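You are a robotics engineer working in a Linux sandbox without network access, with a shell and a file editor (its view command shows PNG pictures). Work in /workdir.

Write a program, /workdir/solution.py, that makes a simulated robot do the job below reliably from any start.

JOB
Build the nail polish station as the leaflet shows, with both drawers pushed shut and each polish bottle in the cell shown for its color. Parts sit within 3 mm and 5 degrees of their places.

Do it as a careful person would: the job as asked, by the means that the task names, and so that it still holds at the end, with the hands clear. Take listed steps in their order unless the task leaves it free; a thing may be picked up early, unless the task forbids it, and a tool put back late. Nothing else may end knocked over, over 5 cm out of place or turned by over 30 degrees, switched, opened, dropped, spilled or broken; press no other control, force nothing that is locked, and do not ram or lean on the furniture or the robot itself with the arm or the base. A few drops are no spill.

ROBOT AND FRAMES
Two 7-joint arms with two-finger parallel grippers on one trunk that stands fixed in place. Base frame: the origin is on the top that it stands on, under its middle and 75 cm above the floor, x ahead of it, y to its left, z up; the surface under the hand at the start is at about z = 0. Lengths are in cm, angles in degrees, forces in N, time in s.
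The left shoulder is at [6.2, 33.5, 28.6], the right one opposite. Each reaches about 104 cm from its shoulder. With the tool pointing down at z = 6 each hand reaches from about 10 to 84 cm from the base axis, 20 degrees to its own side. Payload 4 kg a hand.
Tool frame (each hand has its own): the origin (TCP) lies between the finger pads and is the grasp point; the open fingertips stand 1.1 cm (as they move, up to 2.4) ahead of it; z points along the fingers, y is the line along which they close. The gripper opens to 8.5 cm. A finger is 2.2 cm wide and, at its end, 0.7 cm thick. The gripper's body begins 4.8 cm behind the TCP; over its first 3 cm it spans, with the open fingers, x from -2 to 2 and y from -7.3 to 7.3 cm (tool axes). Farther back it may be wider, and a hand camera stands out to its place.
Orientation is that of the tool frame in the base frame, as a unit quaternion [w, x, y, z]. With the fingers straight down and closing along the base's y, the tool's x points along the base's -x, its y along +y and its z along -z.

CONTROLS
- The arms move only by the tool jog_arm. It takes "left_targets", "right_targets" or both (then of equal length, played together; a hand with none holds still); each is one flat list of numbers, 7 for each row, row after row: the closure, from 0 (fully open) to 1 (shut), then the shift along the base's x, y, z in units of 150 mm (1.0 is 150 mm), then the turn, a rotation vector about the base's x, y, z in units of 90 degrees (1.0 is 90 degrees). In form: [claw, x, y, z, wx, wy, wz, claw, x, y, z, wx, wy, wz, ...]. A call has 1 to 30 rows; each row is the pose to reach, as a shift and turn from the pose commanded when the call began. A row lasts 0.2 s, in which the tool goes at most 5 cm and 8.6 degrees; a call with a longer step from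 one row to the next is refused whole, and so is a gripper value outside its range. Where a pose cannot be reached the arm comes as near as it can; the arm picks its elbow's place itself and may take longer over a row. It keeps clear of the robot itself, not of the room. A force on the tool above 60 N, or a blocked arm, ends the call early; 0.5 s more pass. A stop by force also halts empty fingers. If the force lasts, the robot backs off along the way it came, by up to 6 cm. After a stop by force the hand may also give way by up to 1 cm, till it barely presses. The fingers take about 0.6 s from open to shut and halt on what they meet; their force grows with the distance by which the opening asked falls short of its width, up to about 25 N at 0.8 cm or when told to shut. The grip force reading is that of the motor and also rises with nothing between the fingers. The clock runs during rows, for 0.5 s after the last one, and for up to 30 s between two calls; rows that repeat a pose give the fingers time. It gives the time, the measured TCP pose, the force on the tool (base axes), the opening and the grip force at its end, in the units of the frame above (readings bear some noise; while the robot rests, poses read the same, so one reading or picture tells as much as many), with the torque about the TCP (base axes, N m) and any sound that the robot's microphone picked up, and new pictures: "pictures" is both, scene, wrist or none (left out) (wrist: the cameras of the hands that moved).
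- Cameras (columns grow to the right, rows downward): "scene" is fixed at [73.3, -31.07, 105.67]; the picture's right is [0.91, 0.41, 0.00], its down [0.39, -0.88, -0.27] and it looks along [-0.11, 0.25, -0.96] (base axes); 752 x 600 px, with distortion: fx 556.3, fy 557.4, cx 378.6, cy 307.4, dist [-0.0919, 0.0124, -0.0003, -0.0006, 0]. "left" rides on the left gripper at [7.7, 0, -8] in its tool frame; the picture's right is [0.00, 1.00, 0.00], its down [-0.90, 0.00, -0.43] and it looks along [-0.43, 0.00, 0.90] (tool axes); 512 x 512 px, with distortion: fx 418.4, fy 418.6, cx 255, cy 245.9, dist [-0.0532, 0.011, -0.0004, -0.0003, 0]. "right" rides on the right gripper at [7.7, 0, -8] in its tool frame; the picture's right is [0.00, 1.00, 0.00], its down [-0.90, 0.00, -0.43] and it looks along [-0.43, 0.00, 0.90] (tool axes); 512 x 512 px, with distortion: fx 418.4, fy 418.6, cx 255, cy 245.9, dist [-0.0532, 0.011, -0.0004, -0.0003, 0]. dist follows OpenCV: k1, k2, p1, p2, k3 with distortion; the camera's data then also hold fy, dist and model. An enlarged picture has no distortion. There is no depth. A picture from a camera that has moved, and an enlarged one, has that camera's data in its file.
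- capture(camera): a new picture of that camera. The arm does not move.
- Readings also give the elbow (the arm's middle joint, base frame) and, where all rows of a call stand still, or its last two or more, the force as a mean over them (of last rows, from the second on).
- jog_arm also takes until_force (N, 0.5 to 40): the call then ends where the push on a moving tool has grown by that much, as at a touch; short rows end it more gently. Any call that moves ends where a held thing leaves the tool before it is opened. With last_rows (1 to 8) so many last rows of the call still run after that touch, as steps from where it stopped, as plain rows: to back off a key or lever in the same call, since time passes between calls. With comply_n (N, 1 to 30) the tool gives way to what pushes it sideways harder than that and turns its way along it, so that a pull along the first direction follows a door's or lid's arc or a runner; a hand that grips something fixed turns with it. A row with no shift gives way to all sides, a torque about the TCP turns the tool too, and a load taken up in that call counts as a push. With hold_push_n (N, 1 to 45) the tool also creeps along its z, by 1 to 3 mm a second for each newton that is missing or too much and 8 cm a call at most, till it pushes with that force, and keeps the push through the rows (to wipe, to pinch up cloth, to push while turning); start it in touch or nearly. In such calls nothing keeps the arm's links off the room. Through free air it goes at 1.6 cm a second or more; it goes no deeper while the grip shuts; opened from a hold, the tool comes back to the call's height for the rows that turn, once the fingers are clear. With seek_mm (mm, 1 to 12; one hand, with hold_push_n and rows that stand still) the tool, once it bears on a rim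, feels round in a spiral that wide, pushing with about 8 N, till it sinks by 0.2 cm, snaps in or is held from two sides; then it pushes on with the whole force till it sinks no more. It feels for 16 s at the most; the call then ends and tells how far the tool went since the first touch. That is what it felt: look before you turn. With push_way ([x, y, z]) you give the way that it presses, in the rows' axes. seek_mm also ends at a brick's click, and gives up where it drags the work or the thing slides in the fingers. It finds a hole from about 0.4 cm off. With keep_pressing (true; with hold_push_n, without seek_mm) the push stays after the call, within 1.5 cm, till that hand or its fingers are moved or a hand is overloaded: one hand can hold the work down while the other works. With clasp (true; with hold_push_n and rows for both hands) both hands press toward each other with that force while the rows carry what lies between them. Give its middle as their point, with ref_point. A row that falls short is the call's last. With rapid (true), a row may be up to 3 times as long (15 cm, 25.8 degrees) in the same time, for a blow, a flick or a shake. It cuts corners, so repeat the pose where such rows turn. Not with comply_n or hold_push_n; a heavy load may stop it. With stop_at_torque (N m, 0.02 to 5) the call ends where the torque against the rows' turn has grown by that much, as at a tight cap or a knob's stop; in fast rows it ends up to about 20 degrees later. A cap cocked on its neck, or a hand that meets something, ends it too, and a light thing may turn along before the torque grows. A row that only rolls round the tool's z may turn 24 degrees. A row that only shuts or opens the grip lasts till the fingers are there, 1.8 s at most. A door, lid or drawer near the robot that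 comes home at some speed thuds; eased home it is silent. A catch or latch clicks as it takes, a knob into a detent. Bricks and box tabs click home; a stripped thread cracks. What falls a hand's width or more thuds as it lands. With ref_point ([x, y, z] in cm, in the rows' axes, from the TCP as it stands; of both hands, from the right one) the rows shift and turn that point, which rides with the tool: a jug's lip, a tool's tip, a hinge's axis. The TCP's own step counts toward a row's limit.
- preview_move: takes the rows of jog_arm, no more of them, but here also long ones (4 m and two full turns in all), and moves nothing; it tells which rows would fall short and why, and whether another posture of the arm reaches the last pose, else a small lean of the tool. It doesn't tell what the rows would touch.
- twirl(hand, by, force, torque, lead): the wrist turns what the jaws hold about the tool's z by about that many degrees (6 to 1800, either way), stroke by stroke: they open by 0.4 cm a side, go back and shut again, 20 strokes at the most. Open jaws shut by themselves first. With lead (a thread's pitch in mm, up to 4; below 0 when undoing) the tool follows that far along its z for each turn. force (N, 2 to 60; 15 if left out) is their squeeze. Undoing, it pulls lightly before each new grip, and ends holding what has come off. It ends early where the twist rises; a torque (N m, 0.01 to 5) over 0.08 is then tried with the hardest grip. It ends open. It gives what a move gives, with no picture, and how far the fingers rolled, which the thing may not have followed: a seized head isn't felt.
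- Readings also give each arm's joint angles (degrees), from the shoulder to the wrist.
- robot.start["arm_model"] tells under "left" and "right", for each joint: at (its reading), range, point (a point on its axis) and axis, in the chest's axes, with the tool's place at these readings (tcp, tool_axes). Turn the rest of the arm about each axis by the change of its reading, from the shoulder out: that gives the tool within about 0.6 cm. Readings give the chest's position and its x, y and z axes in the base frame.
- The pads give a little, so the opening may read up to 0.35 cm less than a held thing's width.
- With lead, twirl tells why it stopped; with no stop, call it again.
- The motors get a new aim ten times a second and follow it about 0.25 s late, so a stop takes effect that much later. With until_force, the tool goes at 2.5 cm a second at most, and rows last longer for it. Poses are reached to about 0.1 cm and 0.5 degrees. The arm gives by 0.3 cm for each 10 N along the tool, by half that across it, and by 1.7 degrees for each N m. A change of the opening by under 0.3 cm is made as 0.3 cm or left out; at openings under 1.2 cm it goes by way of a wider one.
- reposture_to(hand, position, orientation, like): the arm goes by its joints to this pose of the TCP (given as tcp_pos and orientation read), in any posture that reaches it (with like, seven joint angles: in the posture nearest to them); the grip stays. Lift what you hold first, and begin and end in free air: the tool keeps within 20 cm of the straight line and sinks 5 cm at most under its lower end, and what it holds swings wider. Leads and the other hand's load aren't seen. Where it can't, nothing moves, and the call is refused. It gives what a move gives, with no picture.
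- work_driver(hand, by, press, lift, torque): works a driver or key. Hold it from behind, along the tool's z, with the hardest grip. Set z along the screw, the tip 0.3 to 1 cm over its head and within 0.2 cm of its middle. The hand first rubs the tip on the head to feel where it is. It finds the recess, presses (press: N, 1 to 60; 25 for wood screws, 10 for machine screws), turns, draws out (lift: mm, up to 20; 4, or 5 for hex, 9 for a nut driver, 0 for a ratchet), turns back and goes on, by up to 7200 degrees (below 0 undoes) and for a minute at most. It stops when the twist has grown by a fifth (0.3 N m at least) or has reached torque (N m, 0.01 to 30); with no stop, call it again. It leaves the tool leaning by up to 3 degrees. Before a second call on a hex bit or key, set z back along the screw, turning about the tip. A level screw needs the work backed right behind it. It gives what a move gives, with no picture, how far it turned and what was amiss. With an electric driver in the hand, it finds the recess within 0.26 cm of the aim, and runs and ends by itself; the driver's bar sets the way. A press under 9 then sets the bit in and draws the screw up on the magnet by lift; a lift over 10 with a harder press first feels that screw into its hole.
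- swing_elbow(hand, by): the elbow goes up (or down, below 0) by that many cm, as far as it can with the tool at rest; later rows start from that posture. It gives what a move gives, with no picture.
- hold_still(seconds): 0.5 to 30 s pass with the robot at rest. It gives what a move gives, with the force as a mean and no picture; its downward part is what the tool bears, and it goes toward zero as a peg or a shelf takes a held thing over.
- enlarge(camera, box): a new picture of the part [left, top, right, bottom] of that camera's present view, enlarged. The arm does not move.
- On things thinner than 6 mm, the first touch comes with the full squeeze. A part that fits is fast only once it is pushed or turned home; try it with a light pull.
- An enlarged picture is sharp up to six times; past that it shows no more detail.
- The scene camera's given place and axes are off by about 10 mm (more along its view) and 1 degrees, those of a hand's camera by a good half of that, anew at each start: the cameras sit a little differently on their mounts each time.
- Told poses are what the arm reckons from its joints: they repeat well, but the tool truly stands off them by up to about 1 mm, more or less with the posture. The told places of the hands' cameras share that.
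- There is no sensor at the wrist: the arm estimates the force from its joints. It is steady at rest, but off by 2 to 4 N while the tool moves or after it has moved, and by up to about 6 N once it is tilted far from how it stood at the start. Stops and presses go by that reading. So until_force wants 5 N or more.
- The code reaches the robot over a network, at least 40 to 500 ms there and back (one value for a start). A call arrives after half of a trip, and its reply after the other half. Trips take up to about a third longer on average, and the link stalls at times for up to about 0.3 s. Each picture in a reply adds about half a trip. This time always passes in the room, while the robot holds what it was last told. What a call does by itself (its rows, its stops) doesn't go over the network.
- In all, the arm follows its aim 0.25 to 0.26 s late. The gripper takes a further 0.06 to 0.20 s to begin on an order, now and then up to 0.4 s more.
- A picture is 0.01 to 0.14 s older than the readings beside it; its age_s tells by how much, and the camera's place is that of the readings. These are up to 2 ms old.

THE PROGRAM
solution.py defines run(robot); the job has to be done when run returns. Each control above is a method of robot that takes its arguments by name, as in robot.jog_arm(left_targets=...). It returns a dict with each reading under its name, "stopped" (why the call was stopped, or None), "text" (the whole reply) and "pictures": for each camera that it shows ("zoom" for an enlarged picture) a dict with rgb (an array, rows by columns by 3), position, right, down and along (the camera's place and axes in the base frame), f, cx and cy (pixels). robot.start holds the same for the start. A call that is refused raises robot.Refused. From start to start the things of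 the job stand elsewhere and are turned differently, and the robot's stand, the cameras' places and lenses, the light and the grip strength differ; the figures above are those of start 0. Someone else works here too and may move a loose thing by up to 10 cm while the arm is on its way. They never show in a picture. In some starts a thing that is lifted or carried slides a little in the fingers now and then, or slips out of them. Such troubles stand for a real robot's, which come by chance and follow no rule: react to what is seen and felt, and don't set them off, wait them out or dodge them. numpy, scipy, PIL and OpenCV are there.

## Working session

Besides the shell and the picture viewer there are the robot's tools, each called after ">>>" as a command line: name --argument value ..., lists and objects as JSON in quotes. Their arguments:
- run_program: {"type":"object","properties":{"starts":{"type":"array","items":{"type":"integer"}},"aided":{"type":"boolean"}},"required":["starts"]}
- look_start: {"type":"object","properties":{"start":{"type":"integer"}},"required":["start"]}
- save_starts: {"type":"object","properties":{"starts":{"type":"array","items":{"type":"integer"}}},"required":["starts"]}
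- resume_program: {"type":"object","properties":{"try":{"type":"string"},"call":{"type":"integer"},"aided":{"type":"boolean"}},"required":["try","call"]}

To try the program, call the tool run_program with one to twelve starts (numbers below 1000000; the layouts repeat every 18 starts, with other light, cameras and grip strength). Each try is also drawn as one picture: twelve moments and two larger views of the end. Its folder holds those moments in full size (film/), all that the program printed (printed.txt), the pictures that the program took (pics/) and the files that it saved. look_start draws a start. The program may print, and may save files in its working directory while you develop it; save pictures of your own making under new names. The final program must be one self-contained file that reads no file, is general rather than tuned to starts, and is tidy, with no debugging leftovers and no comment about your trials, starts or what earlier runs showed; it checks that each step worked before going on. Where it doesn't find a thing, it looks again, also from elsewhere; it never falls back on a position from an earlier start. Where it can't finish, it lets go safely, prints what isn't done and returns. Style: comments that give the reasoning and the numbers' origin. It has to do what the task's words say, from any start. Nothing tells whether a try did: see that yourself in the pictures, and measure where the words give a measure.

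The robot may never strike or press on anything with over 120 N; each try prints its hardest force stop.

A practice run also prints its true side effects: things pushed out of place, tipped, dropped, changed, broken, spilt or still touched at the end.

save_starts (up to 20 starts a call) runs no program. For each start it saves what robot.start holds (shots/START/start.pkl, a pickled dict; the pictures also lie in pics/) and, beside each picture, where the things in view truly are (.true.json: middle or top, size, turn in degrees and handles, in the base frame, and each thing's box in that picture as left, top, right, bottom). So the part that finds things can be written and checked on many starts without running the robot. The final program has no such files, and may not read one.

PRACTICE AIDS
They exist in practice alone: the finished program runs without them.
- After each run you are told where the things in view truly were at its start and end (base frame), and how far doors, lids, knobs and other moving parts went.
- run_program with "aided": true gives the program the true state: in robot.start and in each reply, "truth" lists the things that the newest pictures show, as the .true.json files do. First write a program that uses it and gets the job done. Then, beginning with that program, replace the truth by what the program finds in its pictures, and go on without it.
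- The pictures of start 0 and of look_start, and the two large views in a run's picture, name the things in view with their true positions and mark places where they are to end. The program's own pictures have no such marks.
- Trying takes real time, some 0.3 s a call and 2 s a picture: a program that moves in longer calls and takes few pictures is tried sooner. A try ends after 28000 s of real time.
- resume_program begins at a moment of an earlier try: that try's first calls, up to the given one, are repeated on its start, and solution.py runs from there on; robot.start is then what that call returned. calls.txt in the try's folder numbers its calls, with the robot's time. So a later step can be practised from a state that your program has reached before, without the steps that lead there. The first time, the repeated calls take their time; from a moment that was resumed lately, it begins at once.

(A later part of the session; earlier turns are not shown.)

```bash
cd /workdir && ls && wc -l src/* && cat mk.sh full.py drop.py devtail.py
```

```text
cat.py
dbg.py
dev.py
devtail.py
drop.py
dv.py
e1.py
e2.py
e3.py
e4.py
e5.py
ed.py
exp.py
full.py
mk.sh
pics
runs
scene_mounts.pkl
shots
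solution.py
src
src_024
src_026
start0
t1.py
t10.py
t11.py
t12.py
t13.py
t14.py
t15.py
t16.py
t17.py
t2.py
t3.py
t4.py
t5.py
t6.py
t7.py
t8.py
t9.py
tools.py
top.py
v
xlib.py
   126 src/a_geom.py
   223 src/b_shapes.py
   313 src/c_vision.py
   256 src/d_arm.py
   172 src/e_room.py
    99 src/f_look.py
   181 src/g_find.py
   297 src/h_survey.py
   245 src/i_plan.py
   364 src/j_handle.py
   298 src/k_build.py
  2574 total
#!/bin/sh
# mk.sh [extra files]: development build
cd /workdir; cat src/[a-z]_*.py devtail.py "$@" > solution.py
def run(robot):
    job=Builder(robot); JOB.append(job); go_on(job)
FUMBLES={'short panel','long panel','long divider','short divider','mirror','drawer'}
def run(robot):
    job=Builder(robot); JOB.append(job); go_on(job)
# ---- development only ----
import pickle, time, os
np.set_printoptions(precision=2,suppress=True,linewidth=250,formatter={'float':lambda x:('%.2f'%x).rstrip('0').rstrip('.')})
CALLS=[0]; LOG=[]
_call=Link.call
def _counted(self,name,**k):
    r=_call(self,name,**k); CALLS[0]+=1; return r
Link.call=_counted
def _ls(self): return {k:(v if k!='readings' else {a:b for a,b in v.items() if a!='pictures'}) for k,v in self.__dict__.items() if k!='robot'}
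Link.__getstate__=_ls
import io
class _P(pickle.Pickler):
    def reducer_override(self,o):
        if type(o).__name__ in globals() and globals()[type(o).__name__] is type(o) and type(o).__module__==Shape.__module__ and not isinstance(o,BaseException):
            st=o.__getstate__() if type(o) is Link else dict(o.__dict__)
            if type(o) is View: st.pop('smooth',None)
            if isinstance(o,Shape):
                for n,v in globals().items():
                    if v is o: return (eval,(n,))
            return (eval,('object.__new__(%s)'%type(o).__name__,),st)
        return NotImplemented
def dump(o,name):
    with open(name,'wb') as f: _P(f).dump(o)
class _U(pickle.Unpickler):
    def find_class(self,m,n):
        if n=='eval': return lambda s: eval(s,globals())
        return super().find_class(m,n)
def undump(name):
    with open(name,'rb') as f: o=_U(f).load()
    if isinstance(o,tuple) and hasattr(o[0],'things'):
        if hasattr(o[0],'full_rack'):
            for t in o[0].things: t.seat=t.__dict__.pop('pose'); t.holder=None; t.riders=[]
            for t in getattr(o[0],'plates',[]): t.sit_in(o[0].rack)
            del o[0].full_rack
        o[0].trunk=o[0].things[:3]
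        for t in o[0].things: t.__dict__.setdefault('last',NOWHERE)
        for t in getattr(o[0],'drawers',[]):
            for s in DRAWER_SEATS:
                if t.holder and np.array_equal(t.seat,s): t.seat=s
        for h in o[0].hands:
            if not hasattr(h,'aimed'): h.aimed=h.told
            if not hasattr(h,'bent'): h.posture,h.bent=np.zeros(7),h.mount
        for v in getattr(o[0],'lenses',{}).values(): wake(v)
    return o
def wake(v):
    if not hasattr(v,'smooth'): v.smooth=cv2.GaussianBlur(v.rgb.astype(np.float32),(0,0),0.7)
    return v
def checkpoint(job,label=''):
    dump((job,CALLS[0]),'ck_%d.pkl'%CALLS[0]); TRACE('CK',None,[],label)
def resume(robot,path):
    job,CALLS[0]=undump(path); job.link.robot=robot; job.link.readings.update(robot.start); return job
def overlay(view,things,others=(),scale=1):
    wake(view)
    im=cv2.resize(view.rgb,None,fx=scale,fy=scale,interpolation=cv2.INTER_CUBIC) if scale!=1 else view.rgb.copy()
    for t in things:
        own,px,n,pol=seen_edges(view,t,others)
        if len(own)<1: continue
        off,c=find_edges(view,px,n,pol,3)
        for p,o,cc in zip(px,off,c):
            col=(0,255,0) if abs(o)<1.5 and cc>MIN_CONTRAST else (255,0,0)
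            cv2.circle(im,tuple(np.round(((p+.5)*scale-.5)*16).astype(int).tolist()),12,col,-1,cv2.LINE_AA,4)
    return im
def strip(ims,name,n=4):
    h=max(i.shape[0] for i in ims); w=max(i.shape[1] for i in ims); n=min(n,len(ims))
    o=np.zeros(((len(ims)+n-1)//n*h,n*w,3),np.uint8)
    for k,i in enumerate(ims): o[k//n*h:k//n*h+i.shape[0],k%n*w:k%n*w+i.shape[1]]=i
    cv2.imwrite(name,o[...,::-1])
def true_pose(t):
    return shift(t['centre'][0],t['centre'][1],t['foot_top_z'][0])@turn('z',t['yaw'])
NT=[0]; QUIET=set()
def TRACE(tag,thing,views,*vals,things=None):
    NT[0]+=1; os.makedirs('tr',exist_ok=True)
    with open('trace.txt','a') as f: print(NT[0],'c%d'%CALLS[0],'t%d'%(JOB[0].link.readings['time_s'] if JOB else 0),tag,thing.name if thing else '',*[np.round(v,2) if not isinstance(v,(str,type(None),bool,np.bool_)) else v for v in vals],file=f)
    if views and JOB: strip([overlay(v,things or [thing],JOB[0].things) for v in views],'tr/%03d_%s.jpg'%(NT[0],tag),3)
JOB=[]
FULL_RACK=None
def against_truth(job,tr):
    names={'station base':[job.base],'bamboo tray':[job.tray],'small drawer':job.drawers,'polish bottle':list(job.bottles.values()),'long panel':job.plates[3:4]}
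    out=[]
    for t in tr:
        if t['name'] in names:
            m=min(names[t['name']],key=lambda x:np.linalg.norm(x.middle-t['centre']))
            d=m.middle-t['centre']; e='%s %.1f'%(m.name[:3],np.linalg.norm(d))
            if t['name']!='polish bottle': e+='/%.0f'%((yaw_of(m.pose)-t['yaw']+180)%360-180)
            if abs(lean_of(m.pose)-t['tilt'])>2.5: e+=' tilt %.0f/%.0f'%(lean_of(m.pose),t['tilt'])
            out.append(e)
    return ', '.join(out)
FUMBLES=set()
def FUMBLE(job,hand):
    t=hand.held
    if t.name in FUMBLES and not getattr(t,'fumbled',0):
        t.fumbled=1; hand.set_gap(hand.grip.width+0.6); raise Trouble('(dropped)')
_run=run
def go_on(job):
    t0=time.time(); job.build(); job.finish(); u=job.undone(); print('FAILED '+u[0][0] if u else 'DONE','real',round(time.time()-t0),'cpu',round(time.process_time()))
```

```bash
cd /workdir && cat src/a_geom.py src/b_shapes.py
```

```text
import collections
import functools
import itertools

import cv2
import numpy as np
from scipy.optimize import least_squares
from scipy.spatial.distance import cdist
from scipy.spatial.transform import Rotation

# --------------------------------------------------------------------------
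# Poses. All are 4 x 4 matrices; lengths are in cm and angles in degrees.
# --------------------------------------------------------------------------

UP = np.array([0.0, 0.0, 1.0])


def shift(x=0.0, y=0.0, z=0.0):
    pose = np.eye(4)
    pose[:3, 3] = x, y, z
    return pose


def turn(axis, degrees):
    """A turn about the axis 'x', 'y' or 'z'."""
    i = 'xyz'.index(axis)
    j, k = (i + 1) % 3, (i + 2) % 3
    pose = np.eye(4)
    pose[j, j] = pose[k, k] = np.cos(np.radians(degrees))
    pose[k, j] = np.sin(np.radians(degrees))
    pose[j, k] = -pose[k, j]
    return pose


def make_pose(position, axes):
    pose = shift(*position)
    pose[:3, :3] = Rotation.from_matrix(axes).as_matrix()   # squares up rounded axes
    return pose


def inverse(pose):
    back = np.eye(4)
    back[:3, :3] = pose[:3, :3].T
    back[:3, 3] = -pose[:3, :3].T @ pose[:3, 3]
    return back


def apply(pose, points):
    return np.asarray(points, float) @ pose[:3, :3].T + pose[:3, 3]


def from_vector(six):
    """The pose for a shift and a rotation vector in degrees."""
    pose = shift(*six[:3])
    pose[:3, :3] = Rotation.from_rotvec(six[3:], degrees=True).as_matrix()
    return pose


def to_vector(pose):
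    return np.r_[pose[:3, 3], Rotation.from_matrix(pose[:3, :3]).as_rotvec(degrees=True)]


def step_between(start, end):
    """The shift and the turn from one pose to another, in the base's axes."""
    spin = Rotation.from_matrix(end[:3, :3] @ start[:3, :3].T).as_rotvec(degrees=True)
    return np.r_[end[:3, 3] - start[:3, 3], spin]


def stepped(pose, six):
    """The pose after a shift and a turn about its own origin, in the base's axes."""
    moved = from_vector(six)
    moved[:3, :3] = moved[:3, :3] @ pose[:3, :3]
    moved[:3, 3] += pose[:3, 3]
    return moved


def raised(pose, by):
    return shift(0, 0, by) @ pose


def backed(tool, by):
    """The tool's pose drawn back along its fingers."""
    return tool @ shift(0, 0, -by)


def levelled(pose, height):
    return shift(*pose[:2, 3], height) @ turn('z', yaw_of(pose))


def between(start, end, spacing):
    """Poses along the straight way from one pose to another, both included."""
    six = step_between(start, end)
    count = int(max(np.linalg.norm(six[:3]), np.linalg.norm(six[3:]) / 4) / spacing) + 2
    return np.array([stepped(start, share * six) for share in np.linspace(0, 1, count)])


def apart(a, b):
    """Distance and angle between two poses."""
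    six = step_between(a, b)
    return np.linalg.norm(six[:3]), np.linalg.norm(six[3:])


def yaw_of(pose):
    return np.degrees(np.arctan2(pose[1, 0], pose[0, 0]))


def lean_of(pose):
    """How far the pose's z axis is from upright."""
    return np.degrees(np.arccos(np.clip(pose[2, 2], -1.0, 1.0)))


def box_about(middle, half, count=2):
    """The corners of a cube, or a finer grid of points in it."""
    return np.add(middle, list(itertools.product(np.linspace(-half, half, count), repeat=3)))


NOWHERE = shift(0, 0, -1000)    # the pose of a thing that hasn't been found


def TRACE(*a): pass  # DEV
def FUMBLE(*a): pass  # DEV
def unit(vectors):
    vectors = np.asarray(vectors, float)
    return vectors / np.maximum(np.linalg.norm(vectors, axis=-1, keepdims=True), 1e-9)


# --------------------------------------------------------------------------
# The kit's shapes, measured in close pictures. A part's x runs along its length,
# y to its back and z up, from the middle of its underside.
# --------------------------------------------------------------------------

class Shape:
    """Solid boxes (to hide things and to keep clear of) and the straight edges that show."""

    def __init__(self, boxes, spacing=0.25):
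        self.boxes = np.array(boxes, float).reshape(-1, 3, 2).transpose(0, 2, 1)   # low, high corner
        self.screens = self.boxes
        self.spacing = spacing
        self.points, self.along, self.outward = (np.zeros((0, 3)) for _ in range(3))
        self.polarity = np.zeros(0)
        self.names = []  # DEV

    @property
    def size(self):
        return np.ptp(self.boxes.reshape(-1, 3), axis=0)

    @property
    def middle(self):
        return self.boxes[:, 0].min(axis=0) + self.size / 2

    def edge(self, start, end, outward, polarity=0, trim=0.08):
        """polarity 1: the picture is darker on the edge's outward side; 0.5: mostly so; 0: either way."""
        start, end = np.array(start, float), np.array(end, float)
        length = np.linalg.norm(end - start)
        count = max(3, int(length / self.spacing))
        share = np.linspace(trim, length - trim, count)[:, None] / length
        self.points = np.r_[self.points, start + share * (end - start)]
        self.along = np.r_[self.along, np.tile(unit(end - start), (count, 1))]
        self.outward = np.r_[self.outward, np.tile(outward, (count, 1))]
        self.polarity = np.r_[self.polarity, np.full(count, polarity)]
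        self.names += [(tuple(start.round(3).tolist()), tuple(end.round(3).tolist()))] * count  # DEV

    def rim(self, xs, ys, z, hole=False, polarity=0, trim=0.1):
        """A level rectangle: the outline of a face, or of a hole in one."""
        for side in (0, 1):
            sign = (2 * side - 1) * (-1 if hole else 1)
            self.edge((xs[0], ys[side], z), (xs[1], ys[side], z), (0, sign, 0), polarity, trim)
            self.edge((xs[side], ys[0], z), (xs[side], ys[1], z), (sign, 0, 0), polarity, trim)

    def uprights(self, xs, ys, zs):
        for (i, x), (j, y) in itertools.product(enumerate(xs), enumerate(ys)):
            self.edge((x, y, zs[0]), (x, y, zs[1]), (2 * i - 1, 2 * j - 1, 0))

    def groove(self, mouth, inward):
        """The outline of a divider's groove, 0.5 wide and 0.3 deep, in the top of a wall."""
        mouth, inward = np.array(mouth), np.array(inward)
        across = 0.25 * np.cross(UP, inward)
        self.edge(mouth + 0.3 * inward - across, mouth + 0.3 * inward + across, -inward, 1)
        for side in (-across, across):
            self.edge(mouth + side, mouth + side + 0.3 * inward, -unit(side), 1)

    def outline(self, view, to_camera):
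        """The points that the shape itself doesn't hide, their normals in the picture, polarity."""
        eye = inverse(to_camera)[:3, 3]
        keep = ~hidden(self.points, eye, np.eye(4), self.screens, -0.01)
        points = self.points[keep]

        def image_of(vectors):
            return (view.pixels(apply(to_camera, points + 0.01 * vectors[keep]))
                    - view.pixels(apply(to_camera, points)))

        tangent = unit(image_of(self.along))
        normals = np.stack([-tangent[:, 1], tangent[:, 0]], axis=1)
        normals *= np.where(np.sum(normals * image_of(self.outward), axis=1) < 0, -1, 1)[:, None]
        return points, normals, self.polarity[keep]


def around(middle, width):
    return middle - width / 2, middle + width / 2


BASE_TOP = 1.8
SHORT_SLOTS = [(x, 0.15) for x in (-8.8, 0.0, 8.8)]
LONG_SLOT_Y = 5.56


def base_shape():
    shape = Shape([[around(0, 20), around(0, 13.7), (0, BASE_TOP)]])
    shape.rim(around(0, 20), around(0, 13.7), BASE_TOP, polarity=0.5, trim=0.8)   # round corners
    for x, y in SHORT_SLOTS:
        shape.rim(around(x, 0.7), around(y, 9.0), BASE_TOP, hole=True, polarity=1)
    shape.rim(around(0, 17.1), around(LONG_SLOT_Y, 0.7), BASE_TOP, hole=True, polarity=1)
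    return shape


TRAY_TOP = 4.0
WELL_FLOOR = 1.0
WELL_X, WELL_Y = (-8.3, 8.3), (-5.0, 3.0)
GROOVES_X = (-4.25, 0.0, 4.25)
GROOVE_Y = -1.0
MIRROR_SLOT_Y = 4.6


def tray_shape():
    xs, ys, zs = around(0, 19.4), around(0, 11.7), (0, TRAY_TOP)
    shape = Shape([[xs, ys, (0, WELL_FLOOR)], [xs, (ys[0], WELL_Y[0]), zs], [xs, (WELL_Y[1], ys[1]), zs],
                   [(xs[0], WELL_X[0]), ys, zs], [(WELL_X[1], xs[1]), ys, zs]])
    shape.rim(xs, ys, TRAY_TOP, trim=0.5)
    shape.rim(xs, ys, 0.0, trim=0.5)
    shape.rim(WELL_X, WELL_Y, TRAY_TOP, hole=True, polarity=1)
    shape.rim(around(0, 12.1), around(MIRROR_SLOT_Y, 0.55), TRAY_TOP, hole=True, polarity=1)
    for side in (0, 1):
        shape.groove((WELL_X[side], GROOVE_Y, TRAY_TOP), (2 * side - 1, 0, 0))
        for x in GROOVES_X:
            shape.groove((x, WELL_Y[side], TRAY_TOP), (0, 2 * side - 1, 0))
    return shape


def drawer_shape():
    xs, ys, zs, wall = around(0, 8.0), around(0, 10.0), (0, 3.8), 0.4
    inner_x, inner_y = around(0, 8.0 - 2 * wall), around(0, 10.0 - 2 * wall)
    shape = Shape([[xs, ys, (0, wall)], [xs, (ys[0], inner_y[0]), zs], [xs, (inner_y[1], ys[1]), zs],
                   [(xs[0], inner_x[0]), ys, zs], [(inner_x[1], xs[1]), ys, zs],
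                   [around(0, 1.4), (-6.4, -5.0), around(1.9, 1.4)]])
    shape.rim(xs, ys, zs[1], polarity=1, trim=0.2)
    shape.rim(inner_x, inner_y, zs[1], hole=True, polarity=1)
    shape.rim(xs, ys, 0.12, trim=0.2)       # rounded off, so the shadow begins a little way up
    ring = np.array([(np.cos(angle), 0, np.sin(angle)) for angle in np.radians(np.arange(0, 361, 45))])
    for a, b in zip(ring, ring[1:]):
        shape.edge((0, -6.35, 1.9) + 0.76 * a, (0, -6.35, 1.9) + 0.76 * b, unit(a + b))
    shape.screens = shape.boxes[:-1]        # the knob's box would hide the knob's own rim
    return shape


def plate_shape(length, thickness, height, notches=(), notched_top=True):
    """A flat part on edge. Notches are 0.45 wide and go half way through its height."""
    xs, ys = around(0, length), around(0, thickness)
    shape = Shape([[xs, ys, (0, height)]])
    notched, whole = (height, 0.0) if notched_top else (0.0, height)
    shape.rim(xs, ys, whole)
    shape.uprights(xs, ys, (0, height))
    ends = [xs[0], *itertools.chain(*(around(x, 0.45) for x in notches)), xs[1]]
    for piece in zip(ends[::2], ends[1::2]):
        shape.rim(piece, ys, notched)
    for x in notches:
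        shape.uprights(around(x, 0.45), ys, sorted((height / 2, notched)))
    return shape


SHORT_PANEL = plate_shape(8.9, 0.6, 5.4)
LONG_PANEL = plate_shape(17.0, 0.6, 5.4)
LONG_DIVIDER = plate_shape(17.1, 0.4, 3.0, GROOVES_X)
SHORT_DIVIDER = plate_shape(8.5, 0.4, 3.0, (0.0,), notched_top=False)
MIRROR = plate_shape(12.0, 0.5, 11.0)
PLATES = (SHORT_PANEL, LONG_PANEL, LONG_DIVIDER, SHORT_DIVIDER, MIRROR)


def slab_shape(length, width, height):
    shape = Shape([[around(0, length), around(0, width), (0, height)]], spacing=0.5)
    shape.rim(around(0, length), around(0, width), height, polarity=-1, trim=0.8)
    return shape


RACK = slab_shape(25.0, 31.0, 1.2)
MAT = slab_shape(25.0, 33.0, 0.8)

# The rack holds each flat part in a slot of its own: name, shape, pose in the rack.
RACKED = ([('short panel', SHORT_PANEL, shift(x, -2.8, 0.4) @ turn('z', 90)) for x in (6, -2, -10)]
          + [('long panel', LONG_PANEL, shift(0, 5.5, 0.4)), ('long divider', LONG_DIVIDER, shift(0, 9.5, 0.4))]
          + [('short divider', SHORT_DIVIDER, shift(x, -2.8, 0.4) @ turn('z', 90)) for x in (10, 2, -6)]
          + [('mirror', MIRROR, shift(0, 13.5, 0.4))])


def leaflet_shape():
    """A sheet of 42.3 x 29 that leans back at 56 degrees, with the room behind it for its stand."""
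    foot, head = np.array([0, 0, 1.0]), np.array([0, 16.2, 25.0])
    shape = Shape([[around(0, 42.3), (head[1] * k / 12, 18), (0, 3 + 2 * k)] for k in range(12)], spacing=0.7)
    half = np.array([21.15, 0, 0])
    shape.edge(foot - half, foot + half, (0, -1, 0), 1)
    shape.edge(head - half, head + half, (0, 1, 0), 1)
    for side in (-half, half):
        shape.edge(foot + side, head + side, unit(side), 1)
    shape.screens = shape.boxes[:0]     # the boxes enclose the sheet, yet don't hide it
    return shape


LEAFLET = leaflet_shape()
BASKET = Shape([[around(0, 28), around(0, 35), (0, 12)]])     # with 3 cm to spare all round


class BottleShape(Shape):
    """A body of revolution. Its outline is that of two convex pieces: the flask and the cap."""

    PROFILES = ([(1.55, 0.0), (1.7, 0.2), (1.7, 3.2), (0.8, 4.05)], [(0.78, 4.05), (0.65, 7.2)])

    def __init__(self):
        super().__init__([[around(0, 3.4), around(0, 2.0), (0, 3.5)], [around(0, 2.0), around(0, 3.4), (0, 3.5)],
                          [around(0, 2.8), around(0, 2.8), (0, 3.5)], [around(0, 1.5), around(0, 1.5), (0, 7.2)]])
        angles = np.radians(np.arange(0, 360, 10))
        self.pieces = [np.array([(r * np.cos(a), r * np.sin(a), z) for r, z in profile for a in angles])
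                       for profile in self.PROFILES]

    def hulls(self, view, to_camera):
        """For each piece, the corners of its outline in the bottle's frame and in the picture."""
        found = []
        for piece in self.pieces:
            pixels = view.pixels(apply(to_camera, piece)).astype(np.float32)
            order = cv2.convexHull(pixels, returnPoints=False).ravel()
            found.append((piece[order], pixels[order]))
        return found

    def outline(self, view, to_camera):
        hulls = self.hulls(view, to_camera)
        points, normals = [], []
        for (corners, pixels), (_, other) in zip(hulls, hulls[::-1]):
            for i in range(len(corners)):
                count = int(np.linalg.norm(corners[i] - corners[i - 1]) / self.spacing) + 1
                dx, dy = unit(pixels[i] - pixels[i - 1])
                for share in (np.arange(count) + 0.5) / count:
                    pixel = pixels[i - 1] + share * (pixels[i] - pixels[i - 1])
                    if cv2.pointPolygonTest(other, (float(pixel[0]), float(pixel[1])), False) < 0:
                        points.append(corners[i - 1] + share * (corners[i] - corners[i - 1]))
                        normals.append((dy, -dx))
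        return np.reshape(points, (-1, 3)), np.reshape(normals, (-1, 2)), np.zeros(len(points))


BASE, TRAY, DRAWER, BOTTLE = base_shape(), tray_shape(), drawer_shape(), BottleShape()
```

```bash
cd /workdir && cat src/c_vision.py src/d_arm.py
```

```text
# --------------------------------------------------------------------------
# Pictures, and fitting the shapes' edges to them.
# --------------------------------------------------------------------------

class Estimate:
    """A pose that a fit may change: its value, and the belief (mean, spread) it starts from."""

    def __init__(self, pose, spread):
        self.believe(pose, spread)

    def believe(self, pose, spread):
        """spread: standard deviations along and about the pose's own axes."""
        self.pose = pose.copy()
        self.prior = pose.copy()
        self.spread = np.array(spread, float)


class Thing(Estimate):
    """Something on the table. Once it sits in a holder, the two move as one."""

    def __init__(self, name, shape, pose, spread=(1, 1, 0.1, 0.3, 0.3, 3)):
        self.name, self.shape = name, shape
        self.holder, self.riders = None, []
        self.last = pose        # where it was when it got lost
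        super().__init__(pose, spread)

    @property
    def pose(self):
        return self.holder.pose @ self.seat if self.holder else self.seat

    @pose.setter
    def pose(self, pose):
        if self.holder:
            self.holder.pose = pose @ inverse(self.seat)
        else:
            self.seat = pose

    def sit_in(self, holder, seat=None):
        """Join a holder, or with None leave it; at the seat given, else without moving."""
        if seat is None:
            seat = inverse(holder.pose) @ self.pose if holder else self.pose
        if self.holder:
            self.holder.riders.remove(self)
        if holder:
            holder.riders.append(self)
        self.holder, self.seat = holder, seat

    def lose(self):
        self.sit_in(None)
        self.last, self.pose = self.pose, NOWHERE

    @property
    def lost(self):
        return np.array_equal(self.pose, NOWHERE)

    @property
    def middle(self):
        return apply(self.pose, self.shape.middle)

    @property
    def radius(self):
        return np.linalg.norm(self.shape.size) / 2

    @property
    def corners(self):
        return apply(self.pose, list(itertools.product(*zip(self.shape.boxes[:, 0].min(axis=0),
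                                                            self.shape.boxes[:, 1].max(axis=0)))))


class View:
    """One picture with its camera. The true camera is the told one times its mount error."""

    def __init__(self, picture, mount, cast=1.0):
        self.rgb = picture['rgb']
        self.smooth = cv2.GaussianBlur(self.rgb.astype(np.float32), (0, 0), 0.7)
        axes = np.stack([picture['right'], picture['down'], picture['along']], axis=1)
        self.told = make_pose(picture['position'], axes)
        self.mount, self.cast = mount, cast
        self.focal = np.array([picture['f'], picture.get('fy', picture['f'])])
        self.centre = np.array([picture['cx'], picture['cy']])
        self.dist = picture.get('dist', np.zeros(5))
        self.size = np.array(self.rgb.shape[1::-1])
        self.blockers = []      # (pose, boxes) of what may stand in the way, such as fingers

    @property
    def pose(self):
        return self.told @ self.mount.pose

    def pixels(self, local):
        """Pixels of points given in the camera's frame (OpenCV's lens model)."""
        flat = local[..., :2] / np.maximum(local[..., 2:], 1e-3)
        flat = np.clip(flat, -1.5, 1.5)     # far outside the picture the model folds back
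        x, y = flat[..., 0], flat[..., 1]
        k1, k2, p1, p2, _ = self.dist
        r2 = x * x + y * y
        radial = 1 + k1 * r2 + k2 * r2 * r2
        bent = np.stack([x * radial + 2 * p1 * x * y + p2 * (r2 + 2 * x * x),
                         y * radial + p1 * (r2 + 2 * y * y) + 2 * p2 * x * y], axis=-1)
        return bent * self.focal + self.centre

    def project(self, points):
        return self.pixels(apply(inverse(self.pose), points))

    def on_plane(self, pixel, height):
        """The point at that height which shows at the pixel."""
        ray = np.r_[(pixel - self.centre) / self.focal, 1.0]
        for _ in range(5):      # undoes the lens's distortion
            ray[:2] += (pixel - self.pixels(ray)) / self.focal
        ray = self.pose[:3, :3] @ ray
        return self.pose[:3, 3] + ray * (height - self.pose[2, 3]) / min(ray[2], -0.05)

    def inside(self, pixels, margin=0.0):
        return np.all((pixels >= margin) & (pixels <= self.size - 1 - margin), axis=-1)

    def colours(self, pixels):
        """The picture's colours at an array of pixels, interpolated."""
        flat = pixels.reshape(-1, 2).astype(np.float32)
        if not len(flat):
            return np.zeros(pixels.shape[:-1] + (3,), np.float32)
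        rows = np.resize(flat, (len(flat) // 1024 + 1, 1024, 2))    # remap limits a map's sides
        found = cv2.remap(self.smooth, rows, None, cv2.INTER_LINEAR, borderMode=cv2.BORDER_REPLICATE)
        return found.reshape(-1, 3)[:len(flat)].reshape(pixels.shape[:-1] + (3,))


def hidden(points, eye, pose, boxes, grow=0.0):
    """Which points have one of the boxes, placed by pose, between them and the eye."""
    if not len(boxes) or not len(points):
        return np.zeros(len(points), bool)
    back = inverse(pose)
    start = apply(back, points)[:, None]
    end = apply(back, eye)
    if (np.any(np.maximum(start.max(axis=(0, 1)), end) < boxes[:, 0].min(axis=0) - grow)
            or np.any(np.minimum(start.min(axis=(0, 1)), end) > boxes[:, 1].max(axis=0) + grow)):
        return np.zeros(len(points), bool)      # all lines of sight pass on one side
    way = end - start
    way[np.abs(way) < 1e-9] = 1e-9
    a, b = (boxes[:, 0] - grow - start) / way, (boxes[:, 1] + grow - start) / way
    enter, leave = np.minimum(a, b).max(axis=2), np.maximum(a, b).min(axis=2)
    return np.any((leave > np.maximum(enter, 0)) & (enter < 1), axis=1)


def seen_edges(view, thing, others):
    """The visible edge points of the thing and its riders: own frame, pixels, normals there, polarity."""
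    to_camera = inverse(view.pose) @ thing.pose
    own, normals, polarity = thing.shape.outline(view, to_camera)
    pixels = view.pixels(apply(to_camera, own))
    keep = view.inside(pixels, 4)
    points, eye = apply(thing.pose, own), view.pose[:3, 3]
    screens = [(other.pose, other.shape.boxes) for other in others if other is not thing] + view.blockers
    for pose, boxes in screens:
        # Grown by 1 mm: an edge right beside something else's is easily confused with it.
        keep[keep] = ~hidden(points[keep], eye, pose, boxes, 0.1)
    found = [(own[keep], pixels[keep], normals[keep], polarity[keep])]
    for rider in thing.riders:
        own, *rest = seen_edges(view, rider, others)
        found.append((apply(rider.seat, own), *rest))
    return [np.concatenate(column) for column in zip(*found)]


def find_edges(view, pixels, normals, polarity, reach):
    """Offset along each normal to the best edge within reach pixels, and that edge's contrast."""
    steps = np.arange(-np.ceil(reach) - 2, np.ceil(reach) + 2.1, 0.5)
    across = np.stack([-normals[:, 1], normals[:, 0]], axis=1)
    line = pixels[:, None] + normals[:, None] * steps[:, None]
    profile = sum(view.colours(line + k * across[:, None]) for k in (-1.5, 0, 1.5)) / 3
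    slope = profile[:, 2:] - profile[:, :-2]
    contrast = np.linalg.norm(slope, axis=2) / np.sqrt(3)
    # Where the model knows which side is darker, edges of the other sense are all but ruled out.
    contrast *= 1 - 0.85 * np.maximum(np.sign(slope.mean(axis=2)) * polarity[:, None], 0)
    left, mid, right = contrast[:, :-2], contrast[:, 1:-1], contrast[:, 2:]
    steps = steps[2:-2]
    # The root keeps a strong edge farther off from outbidding a clear one nearby.
    merit = np.sqrt(mid) * np.exp(-0.5 * (steps / (0.6 * reach)) ** 2) * ((mid >= left) & (mid > right))
    best = merit.argmax(axis=1)
    rows = np.arange(len(best))
    a, b, c = left[rows, best], mid[rows, best], right[rows, best]
    fine = np.clip(0.5 * (a - c) / np.minimum(a - 2 * b + c, -1e-6), -1, 1)
    return steps[best] + 0.5 * fine, np.where(merit[rows, best] > 0, b, 0.0)


MIN_CONTRAST = 2.5      # grey levels per pixel; the cameras' grain stays under it once smoothed


def fit(pairs, free, others=(), reaches=(0.4, 0.25, 0.15, 0.08, 0.06)):
    """Move the free estimates (things, mounts) till the edges of the (view, thing) pairs match.

    Each round looks for edges within the next of the reaches (cm at the thing), then solves a
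    robust least-squares problem that includes the estimates' priors.
    """
    column = {id(item): 6 * i for i, item in enumerate(free)}
    per_degree = np.r_[np.ones(3), np.full(3, np.pi / 180)]
    for reach in reaches:
        matches = []
        for view, thing in pairs:
            own, pixels, normals, polarity = seen_edges(view, thing, others)
            if len(own) < 3:
                continue
            depth = np.median(apply(inverse(view.pose) @ thing.pose, own)[:, 2])
            span = np.clip(reach * view.focal[0] / depth, 2.0, 40.0)
            offsets, contrast = find_edges(view, pixels, normals, polarity, span)
            trust = np.clip((contrast - MIN_CONTRAST) / (2 * MIN_CONTRAST), 0, 1)
            # Errors along one edge are alike, so points count for less than their number.
            noise = np.hypot(1.0, 0.04 * view.focal[0] / depth)
            matches.append((view, thing, own, normals, pixels + normals * offsets[:, None],
                            trust / noise ** 2, max(0.3 * span, 0.6)))
        for _ in range(4):
            hessian, gradient = np.zeros((6 * len(free),) * 2), np.zeros(6 * len(free))
            for item in free:
                i = column[id(item)]
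                hessian[i:i + 6, i:i + 6] = np.diag(item.spread ** -2)
                gradient[i:i + 6] = to_vector(inverse(item.pose) @ item.prior) / item.spread ** 2
            for view, thing, own, normals, targets, weight, scale in matches:
                to_camera = inverse(view.pose) @ thing.pose
                local = apply(to_camera, own)
                miss = np.sum((targets - view.pixels(local)) * normals, axis=1)
                # How the miss changes as a point moves in the camera's frame.
                pull = normals * view.focal / local[:, 2:]
                pull = np.c_[pull, -np.sum(pull * local[:, :2], axis=1) / local[:, 2]]
                jacobian = np.zeros((len(own), 6 * len(free)))
                if id(thing) in column:
                    turned = pull @ to_camera[:3, :3]
                    i = column[id(thing)]
                    jacobian[:, i:i + 6] = np.c_[turned, np.cross(own, turned)] * per_degree
                if id(view.mount) in column:
                    i = column[id(view.mount)]
                    jacobian[:, i:i + 6] = -np.c_[pull, np.cross(local, pull)] * per_degree
                weighted = jacobian.T * (weight / (1 + (miss / scale) ** 2) ** 2)
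                hessian += weighted @ jacobian
                gradient += weighted @ miss
            change = np.linalg.solve(hessian, gradient)
            for item in free:
                i = column[id(item)]
                item.pose = item.pose @ from_vector(change[i:i + 6])
    covariance = np.linalg.inv(hessian)
    for item in free:
        i = column[id(item)]
        item.doubt = np.sqrt(np.diag(covariance)[i:i + 6])


def moves(**ranges):
    """All combinations of small moves, given as x=(limit, step) and so on; rx, ry, rz are turns."""
    lines = [np.arange(-round(ranges[key][0] / ranges[key][1]), round(ranges[key][0] / ranges[key][1]) + 1)
             * ranges[key][1] if key in ranges else [0.0] for key in ('x', 'y', 'z', 'rx', 'ry', 'rz')]
    grid = np.array(list(itertools.product(*lines)))
    poses = np.tile(np.eye(4), (len(grid), 1, 1))
    poses[:, :3, 3] = grid[:, :3]
    poses[:, :3, :3] = Rotation.from_rotvec(grid[:, 3:], degrees=True).as_matrix()
    return poses


def search(views, thing, tries, blur, others=()):
    """Put the thing at the best of its pose times each of the tries; blur is their spacing in cm.

    A fit only finds edges near where it starts, and thin parts have a wrong edge close by.
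    """
    total = np.zeros(len(tries))
    for view in views:
        own, _, normals, polarity = seen_edges(view, thing, others)
        if len(own) < 3:
            continue
        some = slice(None, None, len(own) // 120 + 1)
        to_camera = inverse(view.pose) @ thing.pose @ tries
        local = own[some] @ to_camera[:, :3, :3].transpose(0, 2, 1) + to_camera[:, None, :3, 3]
        pixels = view.pixels(local)
        span = normals[some] * max(1.0, 0.7 * blur * view.focal[0] / np.median(local[..., 2]))
        step = view.colours(pixels + span) - view.colours(pixels - span)
        contrast = np.linalg.norm(step, axis=2) / np.sqrt(3)
        contrast = contrast / (contrast + 12) * (1 - 1.3 * np.maximum(np.sign(step.mean(axis=2)) * polarity[some], 0))
        total += np.sum(contrast * view.inside(pixels), axis=1)
    # Of tries that do equally well, the smallest wins.
    size = np.linalg.norm(tries[:, :3, 3], axis=1) + 5 * np.linalg.norm(tries[:, :3, :3] - np.eye(3), axis=(1, 2))
    thing.pose = thing.pose @ tries[np.argmax(total - 0.03 * np.abs(total).max() * size / (size.max() + 1e-9))]


def support(view, thing, others=(), within=0.06):
    """The share of the thing's visible edge points that lie on an edge, and their number."""
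    own, pixels, normals, polarity = seen_edges(view, thing, others)
    if len(own) < 3:
        return 0.0, 0
    depth = np.median(apply(inverse(view.pose) @ thing.pose, own)[:, 2])
    span = max(within * view.focal[0] / depth, 1.0)
    offsets, contrast = find_edges(view, pixels, normals, polarity, 2 * span)
    return float(np.mean((np.abs(offsets) < span) & (contrast > MIN_CONTRAST))), len(own)


def track(views, thing, searches, others, beside=()):
    """Fit a thing that may have moved: from where it was, then from the best of each (tries, blur).

    The first view is the measure of the others, whose cameras may shift a little to agree with it.
    The things beside it have been fitted already, and are kept in step with those cameras.
    """
    pairs = list(itertools.product(views, (thing, *beside)))
    free = [thing, *beside] + [view.mount for view in views[1:]]
    starts, best = [item.pose for item in free], (-np.inf, 0.0, None)
    for rank, wider in enumerate([None, *searches]):
        if rank > 1 and best[1] > 0.8:      # a right fit has 85 % or more, a wrong one under 70
            break
        for item, pose in zip(free, starts):
            item.pose = pose
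        if wider:
            search(views, thing, *wider, others)
        thing.believe(thing.pose, thing.spread)
        fit(pairs, free, others, (0.3, 0.2, 0.12, 0.08, 0.06))
        shares, counts = np.array([support(view, thing, others, 0.08) for view in views]).T
        score = counts @ (shares - 0.4 - 0.02 * rank)
        if score > best[0]:
            best = score, shares @ counts / max(counts.sum(), 1), [item.pose for item in free]
    for item, pose in zip(free, best[2]):
        item.pose = pose
    thing.believe(thing.pose, thing.spread)
    return best[1]


# --------------------------------------------------------------------------
# The arms: reach, outline and motion.
# --------------------------------------------------------------------------

FULL_GAP = 8.52
DOWN = turn('y', 180)       # fingers straight down, closing along y
CAMERA = shift(7.68, 0, -8.02) @ turn('z', 90) @ turn('x', -25.46)     # in the tool frame


def fingertip(gap):
    """How far the fingertips stand ahead of the TCP: the fingers swing on an arc."""
    return float(np.interp(gap, (0, 1.7, 4.3, 6.5, FULL_GAP), (2.42, 2.4, 2.2, 1.8, 1.1)))


@functools.lru_cache
def finger_boxes(gap):
    """Pads, fingers and their links as a staircase of boxes, measured in side views."""
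    half, tip = gap / 2, fingertip(gap)
    knee, top = half + 3.5, 6.5 + 0.11 * gap
    steps = [(1.1, half, half + 0.65, tip - 3.75, tip), (1.1, half, half + 1.35, tip - 3.9, tip - 0.7),
             (1.5, half, half + 2.4, tip - 4.4, tip - 3.75), (1.6, half, knee, tip - 5.5, tip - 4.3),
             (2.0, half / 2, (2 * knee + top) / 3, tip - 7, tip - 5.5),
             (2.0, 0, (knee + 2 * top) / 3, tip - 8.5, min(tip - 7, -4.8)), (2.0, 0, top, -10, tip - 8.5)]
    return Shape([[(-x, x), sorted((side * y0, side * y1)), (z0, z1)]
                  for x, y0, y1, z0, z1 in steps for side in (-1, 1)]).boxes


# The gripper's body, the box opposite the camera, the camera, and the arm's own camera housing.
HAND_BOXES = Shape([[(-3.8, 3.8), (-4, 4), (-22, -10)], [(-5.8, -3), (-1.8, 1.8), (-12.3, -8.1)],
                    [(3.5, 9.9), (-1.8, 1.8), (-12.5, -8.3)], [(3, 8.2), (-5.2, 5.2), (-18, -13.5)]]).boxes


def open_pads():
    """The edges of the open pads that a hand's own camera sees: their pale sides, and their rubber faces."""
    shape = Shape([], spacing=0.08)
    for side in (-1, 1):
        for x, y, outward, polarity in ((1.1, 4.39, -1, 1), (1.1, 4.91, 1, 1), (-1.1, FULL_GAP / 2, -1, -1)):
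            shape.edge((x, side * y, -2.3), (x, side * y, -0.3), (0, side * outward, 0), polarity)
        shape.edge((1.1, side * 4.39, -2.65), (1.1, side * 4.91, -2.65), (0, 0, -1), 1)
    return shape


OPEN_PADS = open_pads()
LINK_RADIUS = 5.0       # the arm's links are 9.2 cm thick


def box_points(boxes, spacing):
    """Points on the boxes' faces."""
    clouds = []
    for low, high in boxes:
        lines = [np.linspace(a, b, int(np.ceil((b - a) / spacing)) + 1) for a, b in zip(low, high)]
        grid = np.stack(np.meshgrid(*lines), axis=-1).reshape(-1, 3)
        clouds.append(grid[np.any((grid == low) | (grid == high), axis=1)])
    return np.concatenate(clouds)


def box_distance(points, pose, boxes):
    """Distance of each point from the nearest of the boxes; below 0 inside one."""
    local = apply(inverse(pose), points)[..., None, :]
    out = np.maximum(boxes[:, 0] - local, local - boxes[:, 1])
    return (np.linalg.norm(np.maximum(out, 0), axis=-1) + np.minimum(out.max(axis=-1), 0)).min(axis=-1)


class Chain:
    """Forward and inverse kinematics of one arm, for many poses at once."""

    def __init__(self, model, chest):
        self.rest = np.array(model['at'])
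        self.limits = np.array(model['range'])
        self.points = apply(chest, model['point'])
        self.axes = np.array(model['axis']) @ chest[:3, :3].T
        self.tool = chest @ make_pose(model['tcp'], np.array(model['tool_axes']).T)
        self.shoulder = self.points[1]
        self.wrist_back = np.linalg.norm(self.points[5] - self.tool[:3, 3])

    def forward(self, joints):
        """Tool poses, and the joints' places and axes, for rows of joint angles."""
        joints = np.atleast_2d(joints)
        frame = np.tile(np.eye(4), (len(joints), 1, 1))
        points, axes = np.zeros((2, len(joints), 7, 3))
        for i, (point, axis) in enumerate(zip(self.points, self.axes)):
            points[:, i] = frame[:, :3, :3] @ point + frame[:, :3, 3]
            axes[:, i] = frame[:, :3, :3] @ axis
            link = np.tile(np.eye(4), (len(joints), 1, 1))
            link[:, :3, :3] = Rotation.from_rotvec(np.outer(joints[:, i] - self.rest[i], axis),
                                                   degrees=True).as_matrix()
            link[:, :3, 3] = point - link[:, :3, :3] @ point
            frame = frame @ link
        return frame @ self.tool, points, axes

    def solve(self, targets, near=None):
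        """Elbow-up joint angles for the tool poses, and the degrees each has to spare (< 0: none)."""
        targets = np.array(targets).reshape(-1, 4, 4)
        if near is None:
            reach = targets[:, :3, 3] - self.wrist_back * targets[:, :3, 2] - self.shoulder
            joints = np.tile([0.0, 35, 0, 85, 0, 60, 0], (len(targets), 1))
            joints[:, 0] = np.degrees(np.arctan2(reach[:, 1], reach[:, 0])) * self.axes[0, 2]
            tool, _, axes = self.forward(joints)    # roll the last joint as near as it gets
            joints[:, 6] = np.degrees(np.arctan2(
                np.sum(np.cross(tool[:, :3, 1], targets[:, :3, 1]) * axes[:, 6], axis=1),
                np.sum(tool[:, :3, 1] * targets[:, :3, 1], axis=1)))
        else:
            joints = np.array(np.broadcast_to(near, (len(targets), 7)), float)
        lever = 30.0    # cm of shift that count as much as a radian of turn
        for _ in range(24):
            tool, points, axes = self.forward(joints)
            spin = Rotation.from_matrix(targets[:, :3, :3] @ tool[:, :3, :3].transpose(0, 2, 1))
            miss = np.c_[(targets[:, :3, 3] - tool[:, :3, 3]) / lever, spin.as_rotvec()]
            jacobian = np.concatenate([np.cross(axes, tool[:, None, :3, 3] - points) / lever, axes], axis=2)
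            solver = jacobian @ np.linalg.inv(jacobian.transpose(0, 2, 1) @ jacobian + 1e-3 * np.eye(6))
            # The spare freedom untwists the upper arm and the forearm, which keeps the elbow up.
            wish = -np.radians(joints) * [0, 0, 0.3, 0, 0.1, 0, 0]
            left = miss - np.einsum('nji,nj->ni', jacobian, wish)
            change = np.degrees(wish + np.einsum('nji,ni->nj', solver, left))
            joints += change / np.maximum(1, np.abs(change).max(axis=1, keepdims=True) / 25)
        if near is None:
            joints = (joints + 180) % 360 - 180
        spare = np.minimum(joints - self.limits[:, 0], self.limits[:, 1] - joints)
        spare[:, 3] = np.minimum(spare[:, 3], joints[:, 3] - 12)    # a stretched elbow follows badly
        return joints, np.where(np.linalg.norm(miss, axis=1) < 0.01, spare.min(axis=1), -1.0)

    def spheres(self, joints):
        """Centres of spheres along the links, from the foot to the wrist, for rows of joint angles."""
        _, points, _ = self.forward(joints)
        corners = points[:, [0, 1, 3, 5, 6]]
        corners[:, 0, 2] = LINK_RADIUS
        corners[:, 4] = (2 * corners[:, 4] + corners[:, 3]) / 3
        share = np.linspace(0, 1, 7)[1:, None]
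        return np.concatenate([corners[:, :1]] + [a[:, None] + share * (b - a)[:, None] for a, b in
                              zip(corners.transpose(1, 0, 2), corners.transpose(1, 0, 2)[1:])], axis=1)


class Hand:
    """One arm with its gripper and camera."""

    def __init__(self, link, name):
        self.link, self.name = link, name
        start = link.readings
        chest = make_pose(start['chest position'], np.array(start['chest axes']).T)
        self.chain = Chain(start['arm_model'][name], chest)
        self.side = 1 if name == 'left' else -1
        self.mount = Estimate(np.eye(4), (0.6, 0.6, 0.6, 0.6, 0.6, 0.6))
        self.posture, self.bent = np.zeros(7), self.mount
        self.cast = np.ones(3)
        self.closure = 0.0
        self.offset = np.zeros(6)
        self.aimed = self.told  # the pose last commanded
        self.held = None        # the thing in the fingers
        self.grip = None        # how it was taken
        self.slip = None        # how it has slid between the pads since
        self.in_hand = None     # its pose in the tool frame

    def reading(self, name):
        return np.array(self.link.readings[f'{self.name}_{name}'])

    @property
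    def joints(self):
        return self.reading('joint angles')

    @property
    def gap(self):
        return float(self.reading('finger_gap'))

    @property
    def told(self):
        w, x, y, z = self.reading('orientation')
        return make_pose(self.reading('tcp_pos'), Rotation.from_quat([x, y, z, w]).as_matrix())

    @property
    def tool(self):
        """The tool's pose in the frame that the camera measures things in."""
        return stepped(self.told, self.offset)

    def picture(self, box=None):
        # Each posture bends the arm a little differently, so each has its own copy of the mount.
        if np.abs(self.joints - self.posture).max() > 0.3:
            self.posture, self.bent = self.joints, self.mount
        self.bent = Estimate(self.bent.pose, [0.15] * 3 + [0.2] * 3)
        view = self.link.picture(self.name, self.bent, self.cast, box)
        # The told camera and the told tool disagree by a millimetre or two, slowly varying with
        # the posture. Steering by the camera's account cancels that against what it sees.
        self.offset = step_between(self.told, view.told @ inverse(CAMERA))
        return view

    def rows(self, steps, **options):
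        """Play rows of (shift, turn) from the present aim. Returns why it stopped, or None."""
        flat = [float(value) for six in steps for value in (self.closure, *six[:3] / 15, *six[3:] / 90)]
        stopped = self.link.call('jog_arm', **{f'{self.name}_targets': flat}, **options)['stopped']
        return self.note_aim(stepped(self.aimed, steps[-1]), stopped)

    def note_aim(self, aim, stopped):
        # The tool scatters by 0.3 mm about its aim, so the aim is the steadier one to step from.
        distance, angle = apart(aim, self.told)
        self.aimed = self.told if stopped or distance > 0.7 or angle > 3 else aim
        return stopped

    def nudge(self, six, pace=3.0, **options):
        """Go straight by a shift and a turn, pace cm (or 2.5 times as many degrees) a row."""
        six = np.r_[six, np.zeros(6 - len(six))]
        count = int(max(1, np.ceil(np.linalg.norm(six[:3]) / pace),
                        np.ceil(np.linalg.norm(six[3:]) / min(2.5 * pace, 8))))
        for first in range(0, count, 30):
            stopped = self.rows([six * (k + 1) / count for k in range(min(30, count - first))], **options)
            if stopped:
                return stopped
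        return None

    def line(self, target, pace=3.0, **options):
        return self.nudge(step_between(stepped(self.aimed, self.offset), target), pace, **options)

    def glide(self, poses, **options):
        """Go through up to 30 poses, a row each."""
        return self.rows([step_between(stepped(self.aimed, self.offset), pose) for pose in poses], **options)

    def swing(self, target, joints):
        """Go by the joints to a pose, in the posture given."""
        aim = stepped(target, -self.offset)
        x, y, z, w = Rotation.from_matrix(aim[:3, :3]).as_quat()
        try:
            reply = self.link.call('reposture_to', hand=self.name, position=aim[:3, 3].tolist(),
                                   orientation=[float(w), float(x), float(y), float(z)],
                                   like=[float(angle) for angle in joints])
            return self.note_aim(aim, reply['stopped'])
        except self.link.robot.Refused:
            # The arc has been checked for room, so it can be gone in straight pieces, feeling the way.
            TRACE('refused', None, [], self.joints, joints)  # DEV
            arc = np.linspace(self.joints, joints, int(np.abs(joints - self.joints).max() / 15) + 2)
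            for pose in [*self.chain.forward(arc)[0][1:-1], target]:
                if stopped := self.line(pose, until_force=20):
                    return stopped
            return None

    def set_gap(self, gap):
        self.closure = float(np.clip(1 - gap / FULL_GAP, 0, 1))
        self.rows([np.zeros(6)] * 2)


class Link:
    """The robot's calls, with the newest of all readings."""

    def __init__(self, robot):
        self.robot = robot
        self.readings = dict(robot.start)

    def call(self, name, **arguments):
        reply = getattr(self.robot, name)(**arguments)
        self.readings.update(reply)
        return reply

    def picture(self, camera, mount, cast, box=None):
        if box is None:
            return View(self.call('capture', camera=camera)['pictures'][camera], mount, cast)
        reply = self.call('enlarge', camera=camera, box=[int(round(value)) for value in box])
        return View(reply['pictures']['zoom'], mount, cast)
```

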